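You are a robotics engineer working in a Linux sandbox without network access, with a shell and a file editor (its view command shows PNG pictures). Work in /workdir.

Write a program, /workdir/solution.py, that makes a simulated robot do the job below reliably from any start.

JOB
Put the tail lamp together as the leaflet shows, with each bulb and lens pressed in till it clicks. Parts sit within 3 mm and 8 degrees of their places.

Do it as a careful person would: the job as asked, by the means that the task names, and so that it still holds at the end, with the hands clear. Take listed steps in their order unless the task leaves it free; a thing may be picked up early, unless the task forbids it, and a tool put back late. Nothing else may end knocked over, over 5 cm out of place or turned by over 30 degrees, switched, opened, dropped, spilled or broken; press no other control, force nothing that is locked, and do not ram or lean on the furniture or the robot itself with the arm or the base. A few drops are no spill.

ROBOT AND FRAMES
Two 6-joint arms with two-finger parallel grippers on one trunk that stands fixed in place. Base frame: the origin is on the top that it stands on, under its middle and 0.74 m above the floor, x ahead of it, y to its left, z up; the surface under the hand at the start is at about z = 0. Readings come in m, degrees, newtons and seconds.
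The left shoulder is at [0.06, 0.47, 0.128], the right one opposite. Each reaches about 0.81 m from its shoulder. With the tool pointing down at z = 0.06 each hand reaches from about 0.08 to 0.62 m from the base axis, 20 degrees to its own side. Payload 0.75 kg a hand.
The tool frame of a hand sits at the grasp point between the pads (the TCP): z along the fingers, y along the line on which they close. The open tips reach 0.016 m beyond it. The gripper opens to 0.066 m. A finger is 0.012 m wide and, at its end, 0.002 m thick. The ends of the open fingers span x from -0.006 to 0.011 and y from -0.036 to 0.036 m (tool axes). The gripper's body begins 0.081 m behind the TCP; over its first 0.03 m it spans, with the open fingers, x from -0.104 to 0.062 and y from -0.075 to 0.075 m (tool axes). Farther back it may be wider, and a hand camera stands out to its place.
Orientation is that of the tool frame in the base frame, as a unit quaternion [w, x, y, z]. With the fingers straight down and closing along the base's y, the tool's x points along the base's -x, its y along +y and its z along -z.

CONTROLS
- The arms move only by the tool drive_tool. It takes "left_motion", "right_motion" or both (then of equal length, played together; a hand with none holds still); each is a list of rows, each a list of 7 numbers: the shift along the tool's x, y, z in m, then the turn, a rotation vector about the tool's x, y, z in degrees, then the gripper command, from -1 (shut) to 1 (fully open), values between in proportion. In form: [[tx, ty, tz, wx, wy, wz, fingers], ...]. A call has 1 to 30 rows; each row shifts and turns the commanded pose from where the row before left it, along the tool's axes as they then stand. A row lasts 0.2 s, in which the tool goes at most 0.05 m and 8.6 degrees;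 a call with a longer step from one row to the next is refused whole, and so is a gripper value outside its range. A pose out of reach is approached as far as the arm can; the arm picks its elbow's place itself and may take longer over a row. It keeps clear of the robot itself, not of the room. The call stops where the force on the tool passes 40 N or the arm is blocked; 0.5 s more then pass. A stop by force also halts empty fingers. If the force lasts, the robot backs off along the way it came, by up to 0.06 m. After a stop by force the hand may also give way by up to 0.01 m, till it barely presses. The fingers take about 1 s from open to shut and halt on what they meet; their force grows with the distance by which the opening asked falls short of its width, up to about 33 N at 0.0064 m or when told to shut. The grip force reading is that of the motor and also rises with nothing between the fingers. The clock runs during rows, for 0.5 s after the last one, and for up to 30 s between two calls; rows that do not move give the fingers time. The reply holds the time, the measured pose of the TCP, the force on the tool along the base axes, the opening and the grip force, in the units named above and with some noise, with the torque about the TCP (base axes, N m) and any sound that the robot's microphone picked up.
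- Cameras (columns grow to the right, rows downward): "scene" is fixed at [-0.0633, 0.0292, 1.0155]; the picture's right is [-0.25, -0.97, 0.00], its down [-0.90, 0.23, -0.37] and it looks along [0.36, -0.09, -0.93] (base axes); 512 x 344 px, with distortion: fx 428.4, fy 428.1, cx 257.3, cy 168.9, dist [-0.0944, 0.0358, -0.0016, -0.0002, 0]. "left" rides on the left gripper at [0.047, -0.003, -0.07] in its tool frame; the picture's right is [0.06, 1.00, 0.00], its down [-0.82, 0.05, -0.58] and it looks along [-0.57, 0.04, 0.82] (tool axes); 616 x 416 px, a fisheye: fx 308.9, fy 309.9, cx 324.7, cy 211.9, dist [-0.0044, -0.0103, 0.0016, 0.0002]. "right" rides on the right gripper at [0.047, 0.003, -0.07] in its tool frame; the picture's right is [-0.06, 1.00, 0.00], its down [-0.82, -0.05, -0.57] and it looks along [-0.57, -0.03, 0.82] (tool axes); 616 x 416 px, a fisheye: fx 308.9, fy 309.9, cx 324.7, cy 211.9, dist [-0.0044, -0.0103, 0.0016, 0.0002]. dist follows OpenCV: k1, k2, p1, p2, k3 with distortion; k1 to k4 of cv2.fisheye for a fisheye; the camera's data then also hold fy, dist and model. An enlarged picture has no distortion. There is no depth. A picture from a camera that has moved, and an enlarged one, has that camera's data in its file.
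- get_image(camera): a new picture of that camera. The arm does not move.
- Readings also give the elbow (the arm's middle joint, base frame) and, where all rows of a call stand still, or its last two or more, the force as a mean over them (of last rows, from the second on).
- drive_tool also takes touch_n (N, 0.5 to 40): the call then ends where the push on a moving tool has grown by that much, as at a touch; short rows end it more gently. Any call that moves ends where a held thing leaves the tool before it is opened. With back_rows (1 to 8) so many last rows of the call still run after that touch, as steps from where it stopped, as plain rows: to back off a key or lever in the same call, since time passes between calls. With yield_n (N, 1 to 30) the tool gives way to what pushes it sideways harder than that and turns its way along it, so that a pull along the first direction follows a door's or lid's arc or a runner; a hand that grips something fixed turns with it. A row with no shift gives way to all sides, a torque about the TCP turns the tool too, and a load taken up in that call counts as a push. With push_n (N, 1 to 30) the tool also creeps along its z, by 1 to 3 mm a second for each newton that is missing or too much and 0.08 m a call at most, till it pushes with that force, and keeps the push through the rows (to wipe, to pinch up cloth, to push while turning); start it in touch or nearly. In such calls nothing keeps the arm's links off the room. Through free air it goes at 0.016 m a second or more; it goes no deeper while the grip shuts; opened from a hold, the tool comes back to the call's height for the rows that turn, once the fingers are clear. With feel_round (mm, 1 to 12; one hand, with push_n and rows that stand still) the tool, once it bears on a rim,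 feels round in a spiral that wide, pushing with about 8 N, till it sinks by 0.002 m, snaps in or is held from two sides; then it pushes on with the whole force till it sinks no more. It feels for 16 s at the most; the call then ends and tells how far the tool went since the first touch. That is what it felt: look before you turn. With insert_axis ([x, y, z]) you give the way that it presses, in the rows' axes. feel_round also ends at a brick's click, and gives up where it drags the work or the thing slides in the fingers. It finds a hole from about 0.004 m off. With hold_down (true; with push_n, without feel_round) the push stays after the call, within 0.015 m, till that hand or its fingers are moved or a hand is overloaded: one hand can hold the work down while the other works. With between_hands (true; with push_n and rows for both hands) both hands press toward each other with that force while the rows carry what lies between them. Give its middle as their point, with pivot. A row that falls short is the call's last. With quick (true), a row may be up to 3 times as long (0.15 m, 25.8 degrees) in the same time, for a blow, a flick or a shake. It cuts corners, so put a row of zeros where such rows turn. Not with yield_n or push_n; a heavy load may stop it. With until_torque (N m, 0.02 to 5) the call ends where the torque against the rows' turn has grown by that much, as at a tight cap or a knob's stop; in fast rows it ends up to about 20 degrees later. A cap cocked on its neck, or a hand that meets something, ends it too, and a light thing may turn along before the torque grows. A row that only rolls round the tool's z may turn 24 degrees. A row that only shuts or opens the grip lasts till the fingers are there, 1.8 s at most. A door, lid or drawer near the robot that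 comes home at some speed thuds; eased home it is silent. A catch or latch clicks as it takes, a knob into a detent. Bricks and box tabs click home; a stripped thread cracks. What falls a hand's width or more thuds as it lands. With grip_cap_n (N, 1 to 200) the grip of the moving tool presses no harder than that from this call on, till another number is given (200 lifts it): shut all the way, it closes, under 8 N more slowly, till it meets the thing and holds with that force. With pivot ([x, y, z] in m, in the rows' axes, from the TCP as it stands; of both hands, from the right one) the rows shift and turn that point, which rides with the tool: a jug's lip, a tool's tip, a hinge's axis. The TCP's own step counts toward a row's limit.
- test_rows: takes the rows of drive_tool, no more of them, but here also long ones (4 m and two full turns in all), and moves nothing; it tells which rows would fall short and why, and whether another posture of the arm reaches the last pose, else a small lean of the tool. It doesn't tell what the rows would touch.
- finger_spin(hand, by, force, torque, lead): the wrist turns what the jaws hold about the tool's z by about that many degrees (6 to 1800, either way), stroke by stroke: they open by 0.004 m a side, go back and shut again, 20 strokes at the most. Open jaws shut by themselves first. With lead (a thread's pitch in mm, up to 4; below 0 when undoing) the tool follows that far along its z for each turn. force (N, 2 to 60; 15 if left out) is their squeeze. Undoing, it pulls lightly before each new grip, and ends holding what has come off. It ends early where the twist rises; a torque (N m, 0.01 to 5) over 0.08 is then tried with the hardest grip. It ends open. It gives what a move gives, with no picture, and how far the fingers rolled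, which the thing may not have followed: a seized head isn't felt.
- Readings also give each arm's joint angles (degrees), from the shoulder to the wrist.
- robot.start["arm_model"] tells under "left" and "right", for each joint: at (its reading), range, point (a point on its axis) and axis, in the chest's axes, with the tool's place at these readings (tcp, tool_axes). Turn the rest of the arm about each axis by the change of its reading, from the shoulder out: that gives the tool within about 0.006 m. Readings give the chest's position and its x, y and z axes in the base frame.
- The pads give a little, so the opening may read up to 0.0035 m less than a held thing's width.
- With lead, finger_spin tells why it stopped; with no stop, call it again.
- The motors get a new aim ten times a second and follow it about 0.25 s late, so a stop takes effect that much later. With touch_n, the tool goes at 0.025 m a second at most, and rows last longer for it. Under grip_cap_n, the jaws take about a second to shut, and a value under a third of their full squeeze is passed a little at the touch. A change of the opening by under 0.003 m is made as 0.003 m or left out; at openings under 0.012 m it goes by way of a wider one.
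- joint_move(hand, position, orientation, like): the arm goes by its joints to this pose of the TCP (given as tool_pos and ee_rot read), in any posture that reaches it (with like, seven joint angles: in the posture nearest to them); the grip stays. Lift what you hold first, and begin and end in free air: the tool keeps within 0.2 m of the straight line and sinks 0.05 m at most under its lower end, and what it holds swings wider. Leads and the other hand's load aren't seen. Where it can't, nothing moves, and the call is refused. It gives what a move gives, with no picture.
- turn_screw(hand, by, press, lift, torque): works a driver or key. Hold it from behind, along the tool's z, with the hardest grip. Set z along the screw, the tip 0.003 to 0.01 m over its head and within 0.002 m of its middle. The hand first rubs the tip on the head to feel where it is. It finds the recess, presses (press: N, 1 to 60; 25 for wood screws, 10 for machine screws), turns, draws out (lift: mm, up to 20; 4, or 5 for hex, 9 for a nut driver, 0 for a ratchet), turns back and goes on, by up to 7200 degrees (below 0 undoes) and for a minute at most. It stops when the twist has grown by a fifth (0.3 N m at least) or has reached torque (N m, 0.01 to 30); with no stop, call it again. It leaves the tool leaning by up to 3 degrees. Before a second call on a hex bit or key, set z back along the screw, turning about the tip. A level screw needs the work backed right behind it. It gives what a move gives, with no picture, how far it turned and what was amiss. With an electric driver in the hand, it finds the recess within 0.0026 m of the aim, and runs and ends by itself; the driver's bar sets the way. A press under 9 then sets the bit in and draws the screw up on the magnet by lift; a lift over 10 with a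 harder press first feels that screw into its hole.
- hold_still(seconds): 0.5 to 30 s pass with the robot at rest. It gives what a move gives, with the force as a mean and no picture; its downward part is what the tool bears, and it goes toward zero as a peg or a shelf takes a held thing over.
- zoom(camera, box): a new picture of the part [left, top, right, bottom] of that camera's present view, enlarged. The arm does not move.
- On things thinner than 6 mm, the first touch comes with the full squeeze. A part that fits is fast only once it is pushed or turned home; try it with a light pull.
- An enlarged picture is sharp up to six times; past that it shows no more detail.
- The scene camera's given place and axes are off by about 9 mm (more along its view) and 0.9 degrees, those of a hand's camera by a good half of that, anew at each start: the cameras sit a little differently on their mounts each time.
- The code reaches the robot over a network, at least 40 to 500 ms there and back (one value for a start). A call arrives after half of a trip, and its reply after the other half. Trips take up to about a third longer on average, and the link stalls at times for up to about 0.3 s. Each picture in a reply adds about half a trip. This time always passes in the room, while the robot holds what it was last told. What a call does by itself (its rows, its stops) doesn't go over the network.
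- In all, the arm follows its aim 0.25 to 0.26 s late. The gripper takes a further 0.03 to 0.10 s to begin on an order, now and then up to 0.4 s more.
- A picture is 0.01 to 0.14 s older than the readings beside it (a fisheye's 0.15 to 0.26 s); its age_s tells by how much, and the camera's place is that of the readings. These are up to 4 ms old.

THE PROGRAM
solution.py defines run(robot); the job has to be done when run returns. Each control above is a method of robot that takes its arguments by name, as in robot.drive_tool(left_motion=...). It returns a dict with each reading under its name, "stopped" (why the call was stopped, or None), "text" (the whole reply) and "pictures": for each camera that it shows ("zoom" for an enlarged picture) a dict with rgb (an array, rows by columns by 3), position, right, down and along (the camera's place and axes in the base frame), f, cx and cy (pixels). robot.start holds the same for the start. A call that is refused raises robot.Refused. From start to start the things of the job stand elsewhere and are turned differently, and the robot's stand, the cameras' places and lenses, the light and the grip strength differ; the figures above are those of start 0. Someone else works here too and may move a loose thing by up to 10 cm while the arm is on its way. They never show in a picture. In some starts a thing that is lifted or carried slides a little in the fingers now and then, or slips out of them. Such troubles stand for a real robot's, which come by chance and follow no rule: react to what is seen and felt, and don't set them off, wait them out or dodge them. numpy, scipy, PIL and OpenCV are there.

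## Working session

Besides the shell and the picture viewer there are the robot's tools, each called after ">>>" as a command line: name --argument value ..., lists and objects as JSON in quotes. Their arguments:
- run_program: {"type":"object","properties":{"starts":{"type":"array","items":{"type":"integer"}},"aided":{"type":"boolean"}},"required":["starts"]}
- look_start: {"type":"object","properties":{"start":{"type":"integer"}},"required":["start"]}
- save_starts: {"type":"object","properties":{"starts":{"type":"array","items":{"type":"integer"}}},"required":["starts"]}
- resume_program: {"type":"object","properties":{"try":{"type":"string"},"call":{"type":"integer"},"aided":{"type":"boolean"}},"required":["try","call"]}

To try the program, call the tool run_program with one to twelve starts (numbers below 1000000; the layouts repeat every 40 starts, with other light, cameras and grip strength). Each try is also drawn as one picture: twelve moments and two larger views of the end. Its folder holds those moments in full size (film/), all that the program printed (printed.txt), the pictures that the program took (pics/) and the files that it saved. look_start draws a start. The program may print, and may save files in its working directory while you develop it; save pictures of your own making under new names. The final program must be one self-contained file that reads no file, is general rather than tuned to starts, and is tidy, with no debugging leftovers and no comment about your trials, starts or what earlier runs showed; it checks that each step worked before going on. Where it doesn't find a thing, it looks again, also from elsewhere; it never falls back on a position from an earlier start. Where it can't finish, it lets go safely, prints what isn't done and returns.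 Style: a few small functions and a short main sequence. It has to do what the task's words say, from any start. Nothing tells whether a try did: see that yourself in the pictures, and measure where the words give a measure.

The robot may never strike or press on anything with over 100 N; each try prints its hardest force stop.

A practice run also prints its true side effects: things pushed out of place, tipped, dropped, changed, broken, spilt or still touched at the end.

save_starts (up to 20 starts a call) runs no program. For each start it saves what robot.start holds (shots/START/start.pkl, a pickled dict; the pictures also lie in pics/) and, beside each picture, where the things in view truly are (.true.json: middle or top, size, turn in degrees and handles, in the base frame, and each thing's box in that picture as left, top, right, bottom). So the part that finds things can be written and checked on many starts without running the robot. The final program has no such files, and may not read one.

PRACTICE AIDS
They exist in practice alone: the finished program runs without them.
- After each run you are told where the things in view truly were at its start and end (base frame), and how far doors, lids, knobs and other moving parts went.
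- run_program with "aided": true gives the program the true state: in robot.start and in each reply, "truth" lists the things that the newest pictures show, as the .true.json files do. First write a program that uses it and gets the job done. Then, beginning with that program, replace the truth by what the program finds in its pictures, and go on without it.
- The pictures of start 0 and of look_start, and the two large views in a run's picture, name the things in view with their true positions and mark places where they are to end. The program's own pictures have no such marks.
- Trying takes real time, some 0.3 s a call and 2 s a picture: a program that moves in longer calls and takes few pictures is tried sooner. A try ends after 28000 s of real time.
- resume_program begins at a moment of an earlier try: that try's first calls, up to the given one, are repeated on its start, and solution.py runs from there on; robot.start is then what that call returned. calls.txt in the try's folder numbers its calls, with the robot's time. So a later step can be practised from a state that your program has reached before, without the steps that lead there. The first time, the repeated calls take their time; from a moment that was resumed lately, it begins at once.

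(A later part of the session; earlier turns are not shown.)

```bash
cd /workdir; ls; wc -l src/*; cat build.sh
```

```text
a.txt
b.txt
ba.py
build.sh
cal2.pkl
dev.py
devlib.py
ed.py
exp.py
exp2.py
exp3.py
exp4.py
exp_land.py
exp_reach.py
fix.pkl
hmodel.py
land.pkl
layouts.py
lg.sh
lw.sh
mlib.py
moves.pkl
old
parts.pkl
pics
replay.py
rp.py
runs
sheet.py
shots
sm.py
solution.py
src
start0
t10.py
t11.py
t12.py
t13.py
t14.py
t15.py
t16.py
t17.py
t18.py
t19.py
t20.py
t21.py
t22.py
t23.py
t24.py
t25.py
t26.py
t27.py
t28.py
t29.py
t30.py
t31.py
t32.py
t33.py
t34.py
t35.py
t36.py
t37.py
t38.py
t39.py
t40.py
t41.py
t42.py
t43.py
t44.py
t45.py
t46.py
t47.py
t48.py
t49.py
t50.py
t51.py
t52.py
t53.py
t54.py
t55.py
t56.py
t57.py
t58.py
t59.py
t60.py
t61.py
t62.py
t63.py
t64.py
t65.py
t66.py
t67.py
t68.py
t69.py
t70.py
t71.py
t72.py
t73.py
t74.py
t75.py
t76.py
t77.py
t78.py
t79.py
t8.py
t80.py
t81.py
t9.py
tr.pkl
v
vis.py
   73 src/a_geom.py
  244 src/b_vision.py
  117 src/c_shapes.py
  186 src/d_arm.py
  128 src/e_bench.py
  250 src/f_find.py
  146 src/g_plan.py
  275 src/h_work.py
   42 src/z_log.py
 1461 total
cd /workdir; cat src/[a-y]_*.py src/z_log.py $1 > solution.py; python3 -c "import ast;ast.parse(open('solution.py').read())"; python3 -m pyflakes solution.py 2>/dev/null | head
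```

```bash
cd /workdir; cat src/a_geom.py src/b_vision.py
```

```text
"""Puts the tail lamp together: reflector, stop bulb, amber bulbs, stop lens, indicator lenses.

Lengths are in mm, angles in degrees, and poses are 4 x 4 matrices in the base frame.
"""
from collections import namedtuple
from contextlib import suppress
from functools import cache
from itertools import product

import cv2
import numpy as np
from numpy.lib.stride_tricks import sliding_window_view
from numpy.linalg import inv, norm
from scipy.ndimage import gaussian_filter1d
from scipy.optimize import least_squares
from scipy.spatial import ConvexHull
from scipy.spatial.transform import Rotation


# ---------------------------------------------------------------- geometry

def frame(rot=np.eye(3), pos=(0, 0, 0)):
    pose = np.eye(4)
    pose[:3, :3], pose[:3, 3] = rot, pos
    return pose


def shift(x=0, y=0, z=0):
    pose = np.zeros((*np.broadcast(x, y, z).shape, 4, 4)) + np.eye(4)
    pose[..., 0, 3], pose[..., 1, 3], pose[..., 2, 3] = x, y, z
    return pose


def turn(axis, angle):
    i, j = {'x': (1, 2), 'y': (2, 0), 'z': (0, 1)}[axis]
    pose = np.zeros((*np.shape(angle), 4, 4)) + np.eye(4)
    pose[..., i, i] = pose[..., j, j] = np.cos(np.radians(angle))
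    pose[..., j, i] = np.sin(np.radians(angle))
    pose[..., i, j] = -pose[..., j, i]
    return pose


def twist(v):
    """The pose given by a shift and a rotation vector."""
    return frame(Rotation.from_rotvec(v[3:], degrees=True).as_matrix(), v[:3])


def untwist(pose):
    return np.r_[pose[:3, 3], Rotation.from_matrix(pose[:3, :3]).as_rotvec(degrees=True)]


def apply(pose, points):
    return np.asarray(points) @ pose[:3, :3].T + pose[:3, 3]


def grid(x, y, z):
    """The points with these coordinates; two of them are ranges."""
    return np.stack(np.meshgrid(x, y, z, indexing='ij'), -1).squeeze()


def unit(v):
    return v / (norm(v, axis=-1, keepdims=True) + 1e-12)


def heading(v):
    return np.degrees(np.arctan2(v[1], v[0]))


def angle(a, b):
    return np.degrees(np.arccos(np.clip(unit(np.array(a)) @ unit(np.array(b)), -1, 1)))


DOWN = turn('y', 180)


# ---------------------------------------------------------------- matching shapes to pictures

# Brightness and warmth (red less blue) of the materials that always look the same.
LOOKS = {'table': (0, 0), 'wood': (0, 1), 'wall': (-1, -0.2), 'floor': (2, 0), 'finger': (-2, 0), 'paper': (2, 0),
         'amber': (0, 3), 'red': (0, 3), 'glass': (1, -0.3), 'wire': (-2, -0.3)}


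class Shape:
    """A union of convex solids, each given as a material and its corners, with points along their edges.

    Solids whose material is 'hollow' are cut out of the others instead, from the outside in.
    """

    def __init__(self, solids, spacing=3):
        self.materials = np.array([material for material, _ in solids])
        self.corners = np.vstack([corners for _, corners in solids]).astype(float)
        self.planes, ends, shares, first = [], [], [], 0
        for _, corners in solids:
            hull = ConvexHull(corners)
            self.planes.append(np.unique(hull.equations.round(5), axis=0))
            for face, side in np.argwhere(hull.neighbors > np.arange(hull.nsimplex)[:, None]):
                if hull.equations[face, :3] @ hull.equations[hull.neighbors[face, side], :3] < 0.999:
                    a, b = np.delete(hull.simplices[face], side) + first
                    count = max(1, round(norm(self.corners[a] - self.corners[b]) / spacing))
                    ends += [(a, b)] * count
                    shares += list((np.arange(count) + 0.5) / count)
            first += len(corners)
        self.ends, self.shares = np.array(ends), np.array(shares)[:, None]
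        self.on_wire = np.array([material == 'wire' for material, corners in solids for _ in corners])[self.ends[:, 0]]
        start, end = self.corners[self.ends.T]
        self.points, self.tangents = start + (end - start) * self.shares, unit(end - start)
        self.middle = (self.corners.min(0) + self.corners.max(0)) / 2
        self.radius = norm(self.corners - self.middle, axis=1).max()

    def distance(self, points):
        """About how far each point is from the shape, whose hollows count as open at the top."""
        solid, hollow = np.inf, -np.inf
        for planes, material in zip(self.planes, self.materials):
            gaps = planes[:, :3] @ points.T + planes[:, 3:]
            if material == 'hollow':
                hollow = np.maximum(hollow, -gaps[planes[:, 2] < 0.99].max(0))
            else:
                solid = np.minimum(solid, gaps.max(0))
        return np.maximum(solid, hollow)


def cast(bodies, eye, rays):
    """The distance and the material that each ray meets first; bodies are pairs of a shape and a pose.

    Glass is met at its far side, so that what lies within it shows.
    """
    depth, material = np.full(len(rays), np.inf), np.full(len(rays), 'table', 'U12')
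    for shape, pose in bodies:
        origin, local = apply(inv(pose), eye), (rays @ pose[:3, :3]).T
        spans = []
        for planes, name in zip(shape.planes, shape.materials):
            slope = planes[:, :3] @ local + 1e-12
            reach = -(planes @ np.r_[origin, 1])[:, None] / slope
            spans.append((np.where(slope < 0, reach, -np.inf).max(0), np.where(slope < 0, np.inf, reach).min(0), name))
        hollows = [span for span in spans if span[2] == 'hollow']
        for near, far, name in spans[:len(spans) - len(hollows)]:
            wall = near
            for enter, leave, _ in hollows:
                wall = np.where((enter < wall) & (wall < leave), leave, wall)
            surface = far if name == 'glass' else wall
            hit = (wall < far) & (far > 0) & (surface < depth)
            depth[hit], material[hit] = surface[hit], np.where(wall > near, 'hollow', name)[hit]
    return depth, material


def given_pose(picture):
    u, _, vt = np.linalg.svd(np.array([picture['right'], picture['down'], picture['along']]).T)
    return frame(u @ vt, np.array(picture['position']) * 1000)


class View:
    """A picture, the pose of its camera, and the bodies of the arms as they stood."""

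    def __init__(self, picture, pose, arms=()):
        self.pose, self.arms, self.rgb = pose, arms, np.asarray(picture['rgb'], np.float32)
        self.focal = np.array([picture['f'], picture.get('fy', picture['f'])])
        self.centre = np.array([picture['cx'], picture['cy']]) - 0.5
        self.fisheye, self.dist = picture.get('model') == 'fisheye', picture.get('dist', np.zeros(5))
        self.size = np.array(self.rgb.shape[1::-1])

    @property
    def eye(self):
        return self.pose[:3, 3]

    def project(self, points):
        local = apply(inv(self.pose), points)
        flat, depth = local[..., :2], local[..., 2:]
        if self.fisheye:
            angle = np.arctan2(norm(flat, axis=-1, keepdims=True), depth)
            flat = unit(flat) * angle * np.polyval([*self.dist[::-1], 1], angle ** 2)
        else:
            k1, k2, p1, p2, k3 = self.dist
            flat = flat / np.maximum(depth, 0.01)
            square = np.minimum((flat ** 2).sum(-1, keepdims=True), 2)
            flat = flat * (np.polyval([k3, k2, k1, 1], square) + 2 * flat @ [[p2], [p1]]) + square * [p2, p1]
        return flat * self.focal + self.centre

    def shows(self, points):
        pixels = self.project(points)
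        return ((pixels > 3) & (pixels < self.size - 4)).all(-1) & (unit(points - self.eye) @ self.pose[:3, 2] > 0.5)

    def scale(self, point):
        """Pixels to the mm at a point, or at each of several."""
        return norm(self.project(point + self.pose[:3, 0]) - self.project(point), axis=-1)

    def tones(self, pixels, blur):
        """Brightness, warmth and a level to measure contrast by, at these pixels."""
        rgb = cv2.GaussianBlur(128 * (self.rgb / 128) ** 1.5, (0, 0), blur)
        rgb = cv2.remap(rgb, pixels.astype(np.float32), None, cv2.INTER_CUBIC, borderMode=cv2.BORDER_REPLICATE)
        grey = rgb.mean(-1)
        return np.stack([grey, 2 * (rgb[..., 0] - rgb[..., 2])], -1), grey + 25


def outline(view, shape, pose, others=()):
    """The edge points that show between two materials: indices, sideways directions and the change of look."""
    points = apply(pose, shape.points)
    index = np.flatnonzero(view.shows(points))
    sight = points[index] - view.eye
    depth = norm(sight, axis=1)
    side = unit(np.cross(sight, shape.tangents[index] @ pose[:3, :3].T))
    (near_a, a), (near_b, b) = (cast([(shape, pose), *others], view.eye, unit(sight + side * s)) for s in (0.1, -0.1))
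    keep = (a != b) & (np.minimum(near_a, near_b) > depth - 1.5)
    look_a, look_b = (np.array([LOOKS.get(m, (np.nan, np.nan)) for m in names[keep]]).reshape(-1, 2) for names in (a, b))
    return index[keep], side[keep], np.nan_to_num(unit(look_a - look_b))


def shares(normals, sizes=1):
    """Weights that add up to 1 and make the edges of each direction count alike."""
    normals = unit(normals) * np.sqrt(sizes)
    return (normals @ inv(normals.T @ normals + np.eye(2)) * normals).sum(1) / 2


Match = namedtuple('Match', 'index pixels normal offset weight size')
Fit = namedtuple('Fit', 'pose quality')


def match(view, shape, pose, others, reach):
    """The three strongest edges of the picture within reach of each outline point.

    Normals are scaled to give mm, and size is how much of the outline's length in the picture a point stands for.
    """
    index, side, change = outline(view, shape, pose, [*view.arms, *others])
    if not len(index):
        return Match(index, side[:, :2], side[:, :2], side, side, side[:, :1])
    points = apply(pose, shape.points[index])
    pixels = view.project(points)
    tangent = view.project(points + shape.tangents[index] @ pose[:3, :3].T * 0.1) - pixels
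    size, normal = norm(tangent, axis=1, keepdims=True), unit(tangent)[:, ::-1] * (1, -1)
    scale = np.average(view.scale(points), weights=size[:, 0])
    normal *= np.sign(((view.project(points + side) - pixels) * normal).sum(1))[:, None]
    step = max(2, reach * scale) / 12
    steps, blur = np.arange(-14, 15) * step, max(0.7, 1.5 * step)
    tones, level = view.tones(pixels[:, None] + normal[:, None] * steps[:, None], blur)
    slope = np.gradient(tones, steps, axis=1) / level.mean(1)[:, None, None] * np.hypot(blur, 1) * 2.5
    edge = np.where(change.any(1)[:, None], (slope * change[:, None]).sum(2), norm(slope, axis=2))
    before, here, after = edge[:, :-2], edge[:, 1:-1], edge[:, 2:]
    peaks = np.where((here >= before) & (here > after) & (here > 0.03), here, 0)
    offset = steps[1:-1] + step * np.clip(0.5 * (before - after) / np.minimum(before - 2 * here + after, -1e-9), -1, 1)
    best = np.arange(len(index))[:, None], np.argsort(-peaks)[:, :3]
    return Match(index, pixels, normal / scale, offset[best] / scale, np.minimum(peaks[best] / 0.15, 1), size / size.mean())


def fit(views, shape, pose, slack, others=(), reaches=(4, 2.5, 1.5, 0.7), axes=None, play=0.7):
    """Moves a shape till its outline lies on the pictures' edges; quality is the share of the outline that does.

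    Slack is how far it may be expected to shift along and turn about the given axes, and play how far the other
    cameras may be off against the first. At each reach, the best of many nearby trials is kept.
    """
    axes = shift(*apply(pose, shape.middle)) if axes is None else axes

    def poses(v):
        moved = axes @ twist(v[:6] * slack) @ inv(axes) @ pose
        return [moved] + [shift(*view.pose[:3, :2] @ off * play) @ moved for view, off in zip(views[1:], v[6:].reshape(-1, 2))]

    def outline_shift(v):
        return np.concatenate([((view.project(apply(seen, shape.points[m.index])) - m.pixels) * m.normal).sum(1)
                               for view, seen, m in zip(views, poses(v), matches)])

    v, random = np.zeros(4 + 2 * len(views)), np.random.default_rng(0)
    for reach in reaches:
        matches = [match(view, shape, seen, others, reach) for view, seen in zip(views, poses(v))]
        offset, weight = np.vstack([m.offset for m in matches]), np.vstack([m.weight for m in matches])
        if len(weight) < 12:
            return Fit(pose, 0)
        trust = np.vstack([m.weight * m.size * min(1, 60 / (1 + len(m.index))) for m in matches]) / (0.4 * reach) ** 2
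        share = np.concatenate([shares(m.normal, m.size) for m in matches]) / len(views)
        prior = np.eye(len(v))
        slope = np.array([outline_shift(v + e) for e in prior * 1e-5]) * 1e5
        trials = random.multivariate_normal(0 * v, inv(slope * share @ slope.T / (0.25 * reach) ** 2 + prior), round(10 * reach ** 2))
        trials[0] = 0
        for width in np.array([0.3, 0.25, 0.2, 0.15, 0.15]) * max(reach, 1.5):
            error = (trials @ slope)[..., None] - offset
            pull = trust / (1 + (error / width) ** 2) ** 2
            trials -= np.linalg.solve(slope * pull.sum(2)[:, None] @ slope.T + prior,
                                      ((pull * error).sum(2) @ slope.T + v + trials)[..., None])[..., 0]
        agreement = (weight / (1 + (((trials @ slope)[..., None] - offset) / width) ** 4)).max(2) @ share
        best = np.argmax(agreement - 0.01 * ((v + trials) ** 2).sum(1))
        v = v + trials[best]
    return Fit(poses(v)[0], float(agreement[best]))


def search(view, shape, poses, span, cell):
    """Slides each of the poses over the table by up to span; gives the best places as Fits, the best first."""
    middle = apply(poses[0], shape.middle)
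    inner, outer = round(span / cell), round(2 * shape.radius / cell)
    axis = np.arange(-inner - outer, inner + outer + 1) * cell
    ground = middle + np.stack(np.broadcast_arrays(axis[:, None], axis, 0), -1)
    tones, level = view.tones(view.project(ground), max(0.7, 0.8 * cell * view.scale(middle)))
    free = np.isinf(cast(view.arms, view.eye, unit(ground - view.eye).reshape(-1, 3))[0]).reshape(level.shape)
    shown = cv2.erode(np.float32(free & view.shows(ground)), np.ones((5, 5)))
    slope = np.stack(np.gradient(tones, axis=(0, 1)), -1) * (3 * shown / level)[..., None, None]

    @cache
    def response(angle, *change):
        across, along = (slope @ turn('z', angle)[:2, k].astype('f') for k in (0, 1))
        edge = across @ np.float32(change) if any(change) else norm(across, axis=2)
        return np.clip((edge - 0.7 * norm(along, axis=2)) / 0.25, -0.4, 1)

    def flattened(points):
        return (view.eye + (points - view.eye) * (middle[2] - view.eye[2]) / (points - view.eye)[:, 2:] - middle)[:, :2]

    scores = np.zeros((len(poses), 2 * inner + 1, 2 * inner + 1), 'f')
    for score, pose in zip(scores, poses):
        index, side, change = outline(view, shape, pose)
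        points = apply(pose, shape.points[index])
        spots = flattened(points)
        normal = (flattened(points + shape.tangents[index] @ pose[:3, :3].T) - spots)[:, ::-1] * (1, -1)
        normal *= np.sign(((flattened(points + side) - spots) * normal).sum(1))[:, None]
        picks = np.searchsorted(np.cumsum(shares(normal * ~shape.on_wire[index, None])), (np.arange(100) + 0.5) / 100)
        for k, count in zip(*np.unique(picks[picks < len(index)], return_counts=True)):
            i, j = np.clip(np.round(spots[k] / cell).astype(int) + outer, 0, 2 * outer)
            window = response(round(heading(normal[k]) / 15) * 15, *change[k].round(1))
            score += window[i:i + len(score), j:j + len(score)] * (count / 100)
    top = 0.99 * scores.max(0) + 0.01 * cv2.GaussianBlur(scores.max(0), (0, 0), 2)
    peaks = np.argwhere((top == cv2.dilate(top, np.ones((int(shape.radius / cell / 2) * 2 + 1,) * 2))) & (top > 0.1))
    found = [Fit(shift(*(p - inner) * cell) @ poses[scores[:, p[0], p[1]].argmax()], top[p[0], p[1]]) for p in peaks]
    return sorted(found, key=lambda f: -f.quality)[:8] or [Fit(poses[0], 0)]
```

```bash
cd /workdir; cat src/c_shapes.py src/d_arm.py
```

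```text
# ---------------------------------------------------------------- the things

def ring(half_x, half_y, z, cut=0, x=0, y=0):
    """The corners of a level rectangle, cut off by so much."""
    return [(x + i * a, y + j * b, z) for i in (-1, 1) for j in (-1, 1) for a, b in ((half_x - cut, half_y), (half_x, half_y - cut))]


def block(half_x, half_y, low, high, cut=0, x=0, y=0):
    return ring(half_x, half_y, low, cut, x, y) + ring(half_x, half_y, high, cut, x, y)


def capped(material, corners):
    """A solid whose top counts as another material, so that the edges round the top belong to the outline."""
    top = max(z for _, _, z in corners)
    return [(material, corners), (material + ' top', [(x, y, z + d) for x, y, z in corners if z == top for d in (-0.02, 0.02)])]


def housing_shape():
    solids = [('wood', block(49.9, 140, 0.8, 10)), ('wall', block(32, 119.1, 15.6, 19.3)), ('floor', block(26, 113.1, 19, 20.85))]
    for s in (-1, 1):
        section = (30.9, 19), (30.9, 32.4), (28, 32.4), (26, 26.4), (26, 19)
        solids += capped('wall', [(s * x, y, z) for x, z in section for y in (-118, 118)])
        for section in (((118, 19), (118, 32.4), (115.1, 32.4), (113.1, 26.4), (113.1, 19)),
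                        ((63.05, 19), (63.05, 26.4), (61.05, 32.4), (56.05, 32.4), (54.05, 26.4), (54.05, 19))):
            solids += capped('wall', [(x, s * y, z) for y, z in section for x in (-30, 30)])
        solids += capped('socket', block(5.05, 8.5, 20.85, 31.4, y=s * SIDE_SOCKET))
    return Shape(solids + capped('socket', block(5.5, 11, 20.85, 31.4)), 4)


def bulb_shape(glass, profile, base, half_thick, half_wide, *wires):
    """A bulb that stands on the tip of its wedge; the profile gives the glass's radius by height."""
    around = np.radians(np.arange(0, 360, 20))
    return Shape([(glass, [(r * np.cos(a), r * np.sin(a), z) for z, r in profile for a in around]),
                  (base, ring(half_thick - 0.5, half_wide - 0.7, 0) + block(half_thick, half_wide, 1.6, 12.5)),
                  *[('wire', corners) for corners in wires]], 1.2)


def lens_shape(colour, half_y, height):
    return Shape([(colour, block(25.7, half_y - 3.3, 0, 8, 4)),
                  (colour, ring(29, half_y, 7, 5.5) + ring(27.7, half_y - 1.3, height - 1.7, 3.4) + ring(26.7, half_y - 2.3, height, 2.9))])


def fingers(gap):
    """Each finger tapers to its tip, and its inner face leans inward."""
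    return [('finger', [(x, s * (gap / 2 + y), TIP) for x in (-2.9, 7.1) for y in (0, 1.7)]
             + [(x, s * (gap / 2 + y), -62) for x in (-31.2, 22.3) for y in (8, 37)]) for s in (-1, 1)]


@cache
def hand_shape(gap):
    """The fingers as they are, and the rest of the hand with some room to spare."""
    body = block(46, 79, -115, -77, x=8), block(39, 30, -139, -84, x=-69), block(22, 24, -115, -80, x=46), block(39, 39, -225, -111)
    return Shape(fingers(gap) + [('arm', corners) for corners in body], 10)


SIDE_SOCKET, TIP, WIDEST = 88.05, 16, 66
HOUSING = housing_shape()
RACK = Shape([('wood', block(27.5, 80, 0, 8))] + [('rack', block(9, half, 8, 21, y=y)) for y, half in ((-50, 11), (0, 14), (50, 11))], 4)
LEAFLET = Shape([('paper', ring(96, 210, 0) + ring(1, 210, 265, x=38))], 10)
REFLECTOR = Shape([*capped('chrome', ring(11, 17, 0) + block(21.6, 48.1, 19.2, 25.99, 5)),
                   ('hollow', ring(9.5, 15.5, 2) + block(19.5, 46, 21, 26.02, 4)), ('hollow', block(6, 11.8, -0.02, 2.02))], 2.5)
STOP_BULB = bulb_shape('glass', ((12.1, 8.15), (24.1, 13.1), (34, 13), (41, 10.35), (45.8, 3.5)), 'wedge', 2.55, 7.9,
                       block(0.33, 0.33, 13, 33.2, y=-3.8), block(0.33, 0.33, 13, 33.2, y=3.8), block(0.25, 3.8, 32.9, 33.4))
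AMBER_BULB = bulb_shape('amber', ((12, 4.75), (19.6, 7.6), (31.1, 7.45), (34.9, 6.05), (37.7, 2.3)), 'amber', 1.35, 4.75)
AMBER_WEDGE = Shape([('face', block(1.35, 4.75, 0, 12)), ('side', block(1.34, 4.76, 0, 12))]
                    + [('wire', block(1.36, 0.25, 0, 12, y=y)) for y in (-2.37, 2.37)])
STOP_LENS, INDICATOR_LENS = lens_shape('red', 57, 45.7), lens_shape('amber', 28, 39)

FOREARM = Shape([('arm', block(30, 45, -25, 300))], 25)
SHOULDER_TOP = Shape([('arm', block(50, 60, 250, 310, x=30))], 60)
WALL = Shape([('room', block(200, 900, 0, 900, x=200))], 900)
ROOM = Shape([('table', block(900, 900, -200, 0)), ('room', block(900, 200, 0, 900, y=-812)),
              ('arm', block(30, 30, 0, 900, 17)), ('arm', block(50, 50, 0, 60, 29))]
             + [('arm', corners) for y in (-470, 470) for corners in (block(106, 106, 0, 25, 62, 60, y), block(90, 90, 0, 175, 53, 60, y))], 900)


class Part(namedtuple('Part', 'name shape tint period width grip bites squeeze y hover entry release seat')):
    """A part: its colour, after how many degrees of yaw it looks the same, how it is held, and where it goes.

    It is held across its width at the height grip, with the fingertips one of bites beyond. Its foot clears all in
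    the housing at the height hover, enters its place at entry, may be let go at release, and is home at seat.
    """

    @property
    def is_bulb(self):
        return 'bulb' in self.name

    @property
    def is_lens(self):
        return 'lens' in self.name

    def lying(self, tilt):
        """Its pose on the table, tilted so, with its middle over the origin."""
        pose = tilt @ shift(*-self.shape.middle)
        return shift(z=-apply(pose, self.shape.corners)[:, 2].min()) @ pose

    def resting(self, roll=0):
        return self.lying(turn('x', 90 * self.is_bulb) @ turn('z', roll))

    def tumbles(self):
        """The other poses in which a fall may leave it: on any side, on the table or the housing, or aslant over an edge."""
        sides = [] if self.is_bulb else [turn('y', 61)] if self.shape is REFLECTOR else [turn('y', 90), turn('x', 90)]
        flat = [self.lying(side) for side in sides + [DOWN] * bool(sides)]
        aslant = [self.lying(turn(axis, 25) @ self.resting()) for axis in 'xy'[:2 - self.is_bulb]]
        return flat + [shift(z=self.seat)] + [shift(z=26) @ pose for pose in flat or [self.resting()]] + [shift(z=z) @ pose for pose in aslant for z in (4, 24)]


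GREY, AMBER, RED = (0, 0), (0.24, 0.23), (0.48, 0)
PARTS = [Part('reflector', REFLECTOR, GREY, 180, 43, 22, (12, 9, 6, 2), 20, 0, 50, 31.4, 25, 20.85),
         Part('stop bulb', STOP_BULB, GREY, 360, 26, 32, (9, 7, 4), 20, 0, 58, 31.4, 25, 20.2),
         Part('left amber bulb', AMBER_BULB, AMBER, 360, 15, 25.5, (5.5, 4.2, 3), 20, SIDE_SOCKET, 52, 31.4, 23.5, 20.2),
         Part('right amber bulb', AMBER_BULB, AMBER, 360, 15, 25.5, (5.5, 4.2, 3), 20, -SIDE_SOCKET, 52, 31.4, 23.5, 20.2),
         Part('stop lens', STOP_LENS, RED, 180, 57, 25, (8, 4), 30, 0, 80, 47, 27.3, 26.2),
         Part('left indicator lens', INDICATOR_LENS, AMBER, 90, 57, 22, (8, 4), 30, SIDE_SOCKET, 82, 32.4, 27.3, 26.2),
         Part('right indicator lens', INDICATOR_LENS, AMBER, 90, 57, 22, (8, 4), 30, -SIDE_SOCKET, 82, 32.4, 27.3, 26.2)]


# ---------------------------------------------------------------- the arms

LOW, HIGH = np.array([(-40, -70, 25, -165, 10, -171), (76.2, 67, 165, 165, 122, 171)])    # joint range in use
FRICTION = np.array([0.28, 0.66, 0.45, 0.1, 0.1, 0.28])      # how far a moving joint trails its aim
SAG = np.array([0, 2.36, 1.65, 2.5, 2, 0]) / 1000            # how far a joint hangs, by its lever
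GIVE = np.array([1.33, 0.216, 0.252, 5.7, 1.55, 5.7]) / 1000   # how far a joint gives way, by its torque
PARK = np.array([5, -15, 90, 0, 90, 0])
SLIDE = 18                                                   # room left under a held part, which may slide in the fingers


class Trouble(Exception):
    """A step did not go as meant."""


def persist(step, bench):
    """Takes a step, and after a mishap takes it anew, four times at most."""
    for _ in range(3):
        with suppress(Trouble):
            return step(bench)
    return step(bench)


class Link:
    """The robot's controls. Keeps both arms' readings fresh, counts the snaps that are heard, and takes a refusal as Trouble."""

    def __init__(self, robot):
        self.robot, self.start, self.snaps = robot, robot.start, 0
        self.arms = [Arm(self, 'left'), Arm(self, 'right')]

    def call(self, control, **arguments):
        try:
            reply = getattr(self.robot, control)(**arguments)
        except self.robot.Refused as refusal:
            raise Trouble(refusal) from refusal
        self.snaps += reply['text'].count('snap')
        for arm in self.arms if control != 'zoom' else ():
            arm.note(reply)
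        return reply


class Arm:
    """One arm. Its true joint angles q are the read ones plus zero, which may depart from usual_zero in one posture.

    To bring the read angles to goal, the motors are given an aim that makes up for sag, for the drag of friction,
    and for the bias that is left over. Mount is the camera's pose on the tool.
    """

    def __init__(self, link, name):
        self.link, self.name, self.side = link, name, 1 if name == 'left' else -1
        self.zero, self.usual_zero, self.bias = np.zeros((3, 6))
        self.opening, self.load, self.mishaps = WIDEST, None, []
        self.note(link.start)
        self.goal, self.aim, self.adrift = self.read, self.read, True
        self.mount = inv(self.tool) @ given_pose(link.start['pictures'][name])

    @property
    def q(self):
        return self.read + self.zero

    @property
    def tool(self):
        return self.fk(self.q)

    def links(self, q):
        upper = shift(60, 470 * self.side, 128) @ turn('z', -self.side * q[0]) @ turn('y', q[1])
        fore = upper @ shift(60, 0, 300) @ turn('y', q[2])
        wrist = fore @ shift(z=300) @ turn('z', -self.side * q[3]) @ turn('y', q[4])
        return upper, fore, wrist, wrist @ turn('z', -self.side * q[5]) @ shift(z=199.7)

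    def fk(self, q):
        return self.links(q)[3]

    def ik(self, tool):
        """The joint angles for a tool pose, or for an array of them."""
        x, y, z = np.moveaxis((tool @ (0, 0, -199.7, 1))[..., :3] - (60, 470 * self.side, 128), -1, 0)
        upper = np.hypot(60, 300)
        bend = np.arccos(np.clip((x * x + y * y + z * z - upper ** 2 - 300 ** 2) / (600 * upper), -1, 1))
        pitch = np.arctan2(np.hypot(x, y), z) - np.arctan2(300 * np.sin(bend), upper + 300 * np.cos(bend))
        swing, pitch, bend, crank = heading((x, y)), np.degrees(pitch), np.degrees(bend), heading((300, 60))
        rest = np.moveaxis(turn('y', -pitch - bend) @ turn('z', -swing) @ tool, (-2, -1), (0, 1))
        roll, tip, spin = heading(rest[:, 2]), heading((rest[2, 2], np.hypot(*rest[:2, 2]))), heading((-rest[2, 0], rest[2, 1]))
        return np.stack([-self.side * swing, pitch - crank, bend + crank, -self.side * roll, tip, -self.side * spin], -1)

    def reaches(self, q, spare=0):
        return ((LOW + spare < q - self.zero) & (q - self.zero < HIGH - spare)).all()

    def dread(self, q):
        """What it costs that joint angles are near those at which a step went wrong."""
        return sum(30 * np.exp(-norm((q - self.zero - read)[..., :5], axis=-1) / 12) for read in self.mishaps)

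    def levers(self, q):
        """Each joint's torque (N mm) for a force of 1 N that the tool exerts downward."""
        upper, fore, wrist, tool = self.links(q)
        axes = [(0, 0, 1), upper[:3, 1], fore[:3, 1], -self.side * fore[:3, 2], wrist[:3, 1], -self.side * tool[:3, 2]]
        return -np.cross(axes, [(tool - link)[:3, 3] for link in (upper, upper, fore, wrist, wrist, wrist)])[:, 2]

    def bodies(self, q, gap=None):
        upper, fore, _, tool = self.links(q)
        return [(hand_shape(round(self.gap if gap is None else gap)), tool), (FOREARM, fore), (SHOULDER_TOP, upper)]

    def note(self, reply):
        w, *xyz = reply[self.name + '_ee_rot']
        self.read = self.ik(frame(Rotation.from_quat([*xyz, w]).as_matrix(), np.array(reply[self.name + '_tool_pos']) * 1000))
        self.gap, self.reply = reply[self.name + '_finger_gap'] * 1000, reply

    def anchor(self):
        """Commands the present pose outright, so that the aim, from which all rows count, is known."""
        self.goal, self.aim = self.read, self.read - SAG * self.levers(self.read)
        pose = self.fk(self.aim)
        *xyz, w = Rotation.from_matrix(pose[:3, :3]).as_quat().tolist()
        self.link.call('joint_move', hand=self.name, position=(pose[:3, 3] / 1000).tolist(), orientation=[w, *xyz],
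                       like=np.insert(self.aim, 2, 0).tolist())
        self.adrift = False

    def steps(self, start, end):
        """The rows, in mm, that turn all joints evenly from start to end."""
        count, pace = 1, 25 if self.load else 45
        while True:
            poses = [self.fk(q) for q in np.linspace(start, end, count + 1)]
            steps = np.array([untwist(inv(a) @ b) for a, b in zip(poses, poses[1:])])
            excess = max(norm(steps[:, :3], axis=1).max() / pace, norm(steps[:, 3:], axis=1).max() / 8.4)
            if excess <= 1:
                return list(steps)
            count = int(count * excess) + 1

    def send(self, aims, **options):
        """Leads the arm's aim through these read joint angles."""
        steps = [step for pair in zip([self.aim, *aims], aims) for step in self.steps(*pair)]
        rows = [[*(step[:3] / 1000).tolist(), *step[3:].tolist(), 2 * self.opening / WIDEST - 1] for step in steps]
        for first in range(0, len(rows), 30):
            self.link.call('drive_tool', **{self.name + '_motion': rows[first:first + 30]}, **options)
            if self.reply['stopped'] or 'out of reach' in self.reply['text']:
                self.give_up(self.reply['stopped'] or 'a pose was out of reach')
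        self.aim = aims[-1]

    def follow(self, path, push=0):
        """Moves through these joint angles and comes to rest, pushing down by so many N; then eases off, lest it creep on."""
        aims, drag = [], 0
        for q in path:
            drag, self.goal = np.clip(drag + (q - self.zero - self.goal) / 0.07, -1, 1), q - self.zero
            aims.append(self.goal + (GIVE * push - SAG) * self.levers(q) + FRICTION * drag + self.bias)
        self.send(list(np.minimum(aims + aims[-1:] * 2 + [aims[-1] - FRICTION * drag], HIGH + (0.2, 2, 2, 2, 2, 2))))
        if not push and not self.adrift and norm((self.tool - self.fk(path[-1]))[:3, 3]) > 18:
            self.give_up('something is in the way')
        log('moved', self.name, push, goal=self.goal, read=self.read, aim=self.aim, drag=drag, bias=self.bias, force=self.reply[self.name + '_force'])

    def glide(self, tool, step=10, push=0):
        """Moves straight to a pose."""
        start = self.fk(self.goal + self.zero)
        way = untwist(inv(start) @ tool)
        count = int(max(norm(way[:3]), 3 * norm(way[3:])) / step) + 1
        self.follow([self.ik(start @ twist(way * k / count)) for k in range(1, count + 1)], push)

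    def settle(self, tool, tolerance=0.8, run_up=(0, 0, 8), tries=4):
        """Comes to a pose with a run-up in which every joint moves, and again till the fingertips are within tolerance."""
        goal = self.ik(tool)
        back = self.ik(shift(*run_up) @ tool) - goal
        wiggle = np.copysign(np.maximum(0.5 - abs(back), 0), back)
        for attempt in range(tries):
            self.bias = self.bias + (0.55 * (goal - self.q) if attempt else 0)
            self.follow([goal + back * k + wiggle * k * k for k in (1, 0.6, 0.3, 0.1, 0)])
            miss = ((self.tool - tool) @ (0, 0, TIP, 1))[:3]
            if norm(miss * (1, 1, 0.35)) < tolerance:
                break
            if norm(miss) > 12:
                self.give_up('something is in the way')

    def lower(self, tool, height):
        """Comes down on a pose from this height, step by step, till it is there or is held up."""
        self.settle(shift(z=height) @ tool, 2)
        error = self.tool[2, 3] - tool[2, 3] - height
        for left in range(height - 4, -1, -4):
            self.glide(shift(z=left - error) @ tool, 2)
            if self.tool[2, 3] - tool[2, 3] > left + 4:
                break

    def give_up(self, why):
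        self.goal, self.aim, self.adrift, self.bias = self.read, self.read, True, 0
        self.mishaps.append(self.read)
        raise Trouble(why)

    def grip(self, opening, **options):
        self.opening = min(opening, WIDEST)
        self.send([self.aim], **options)
```

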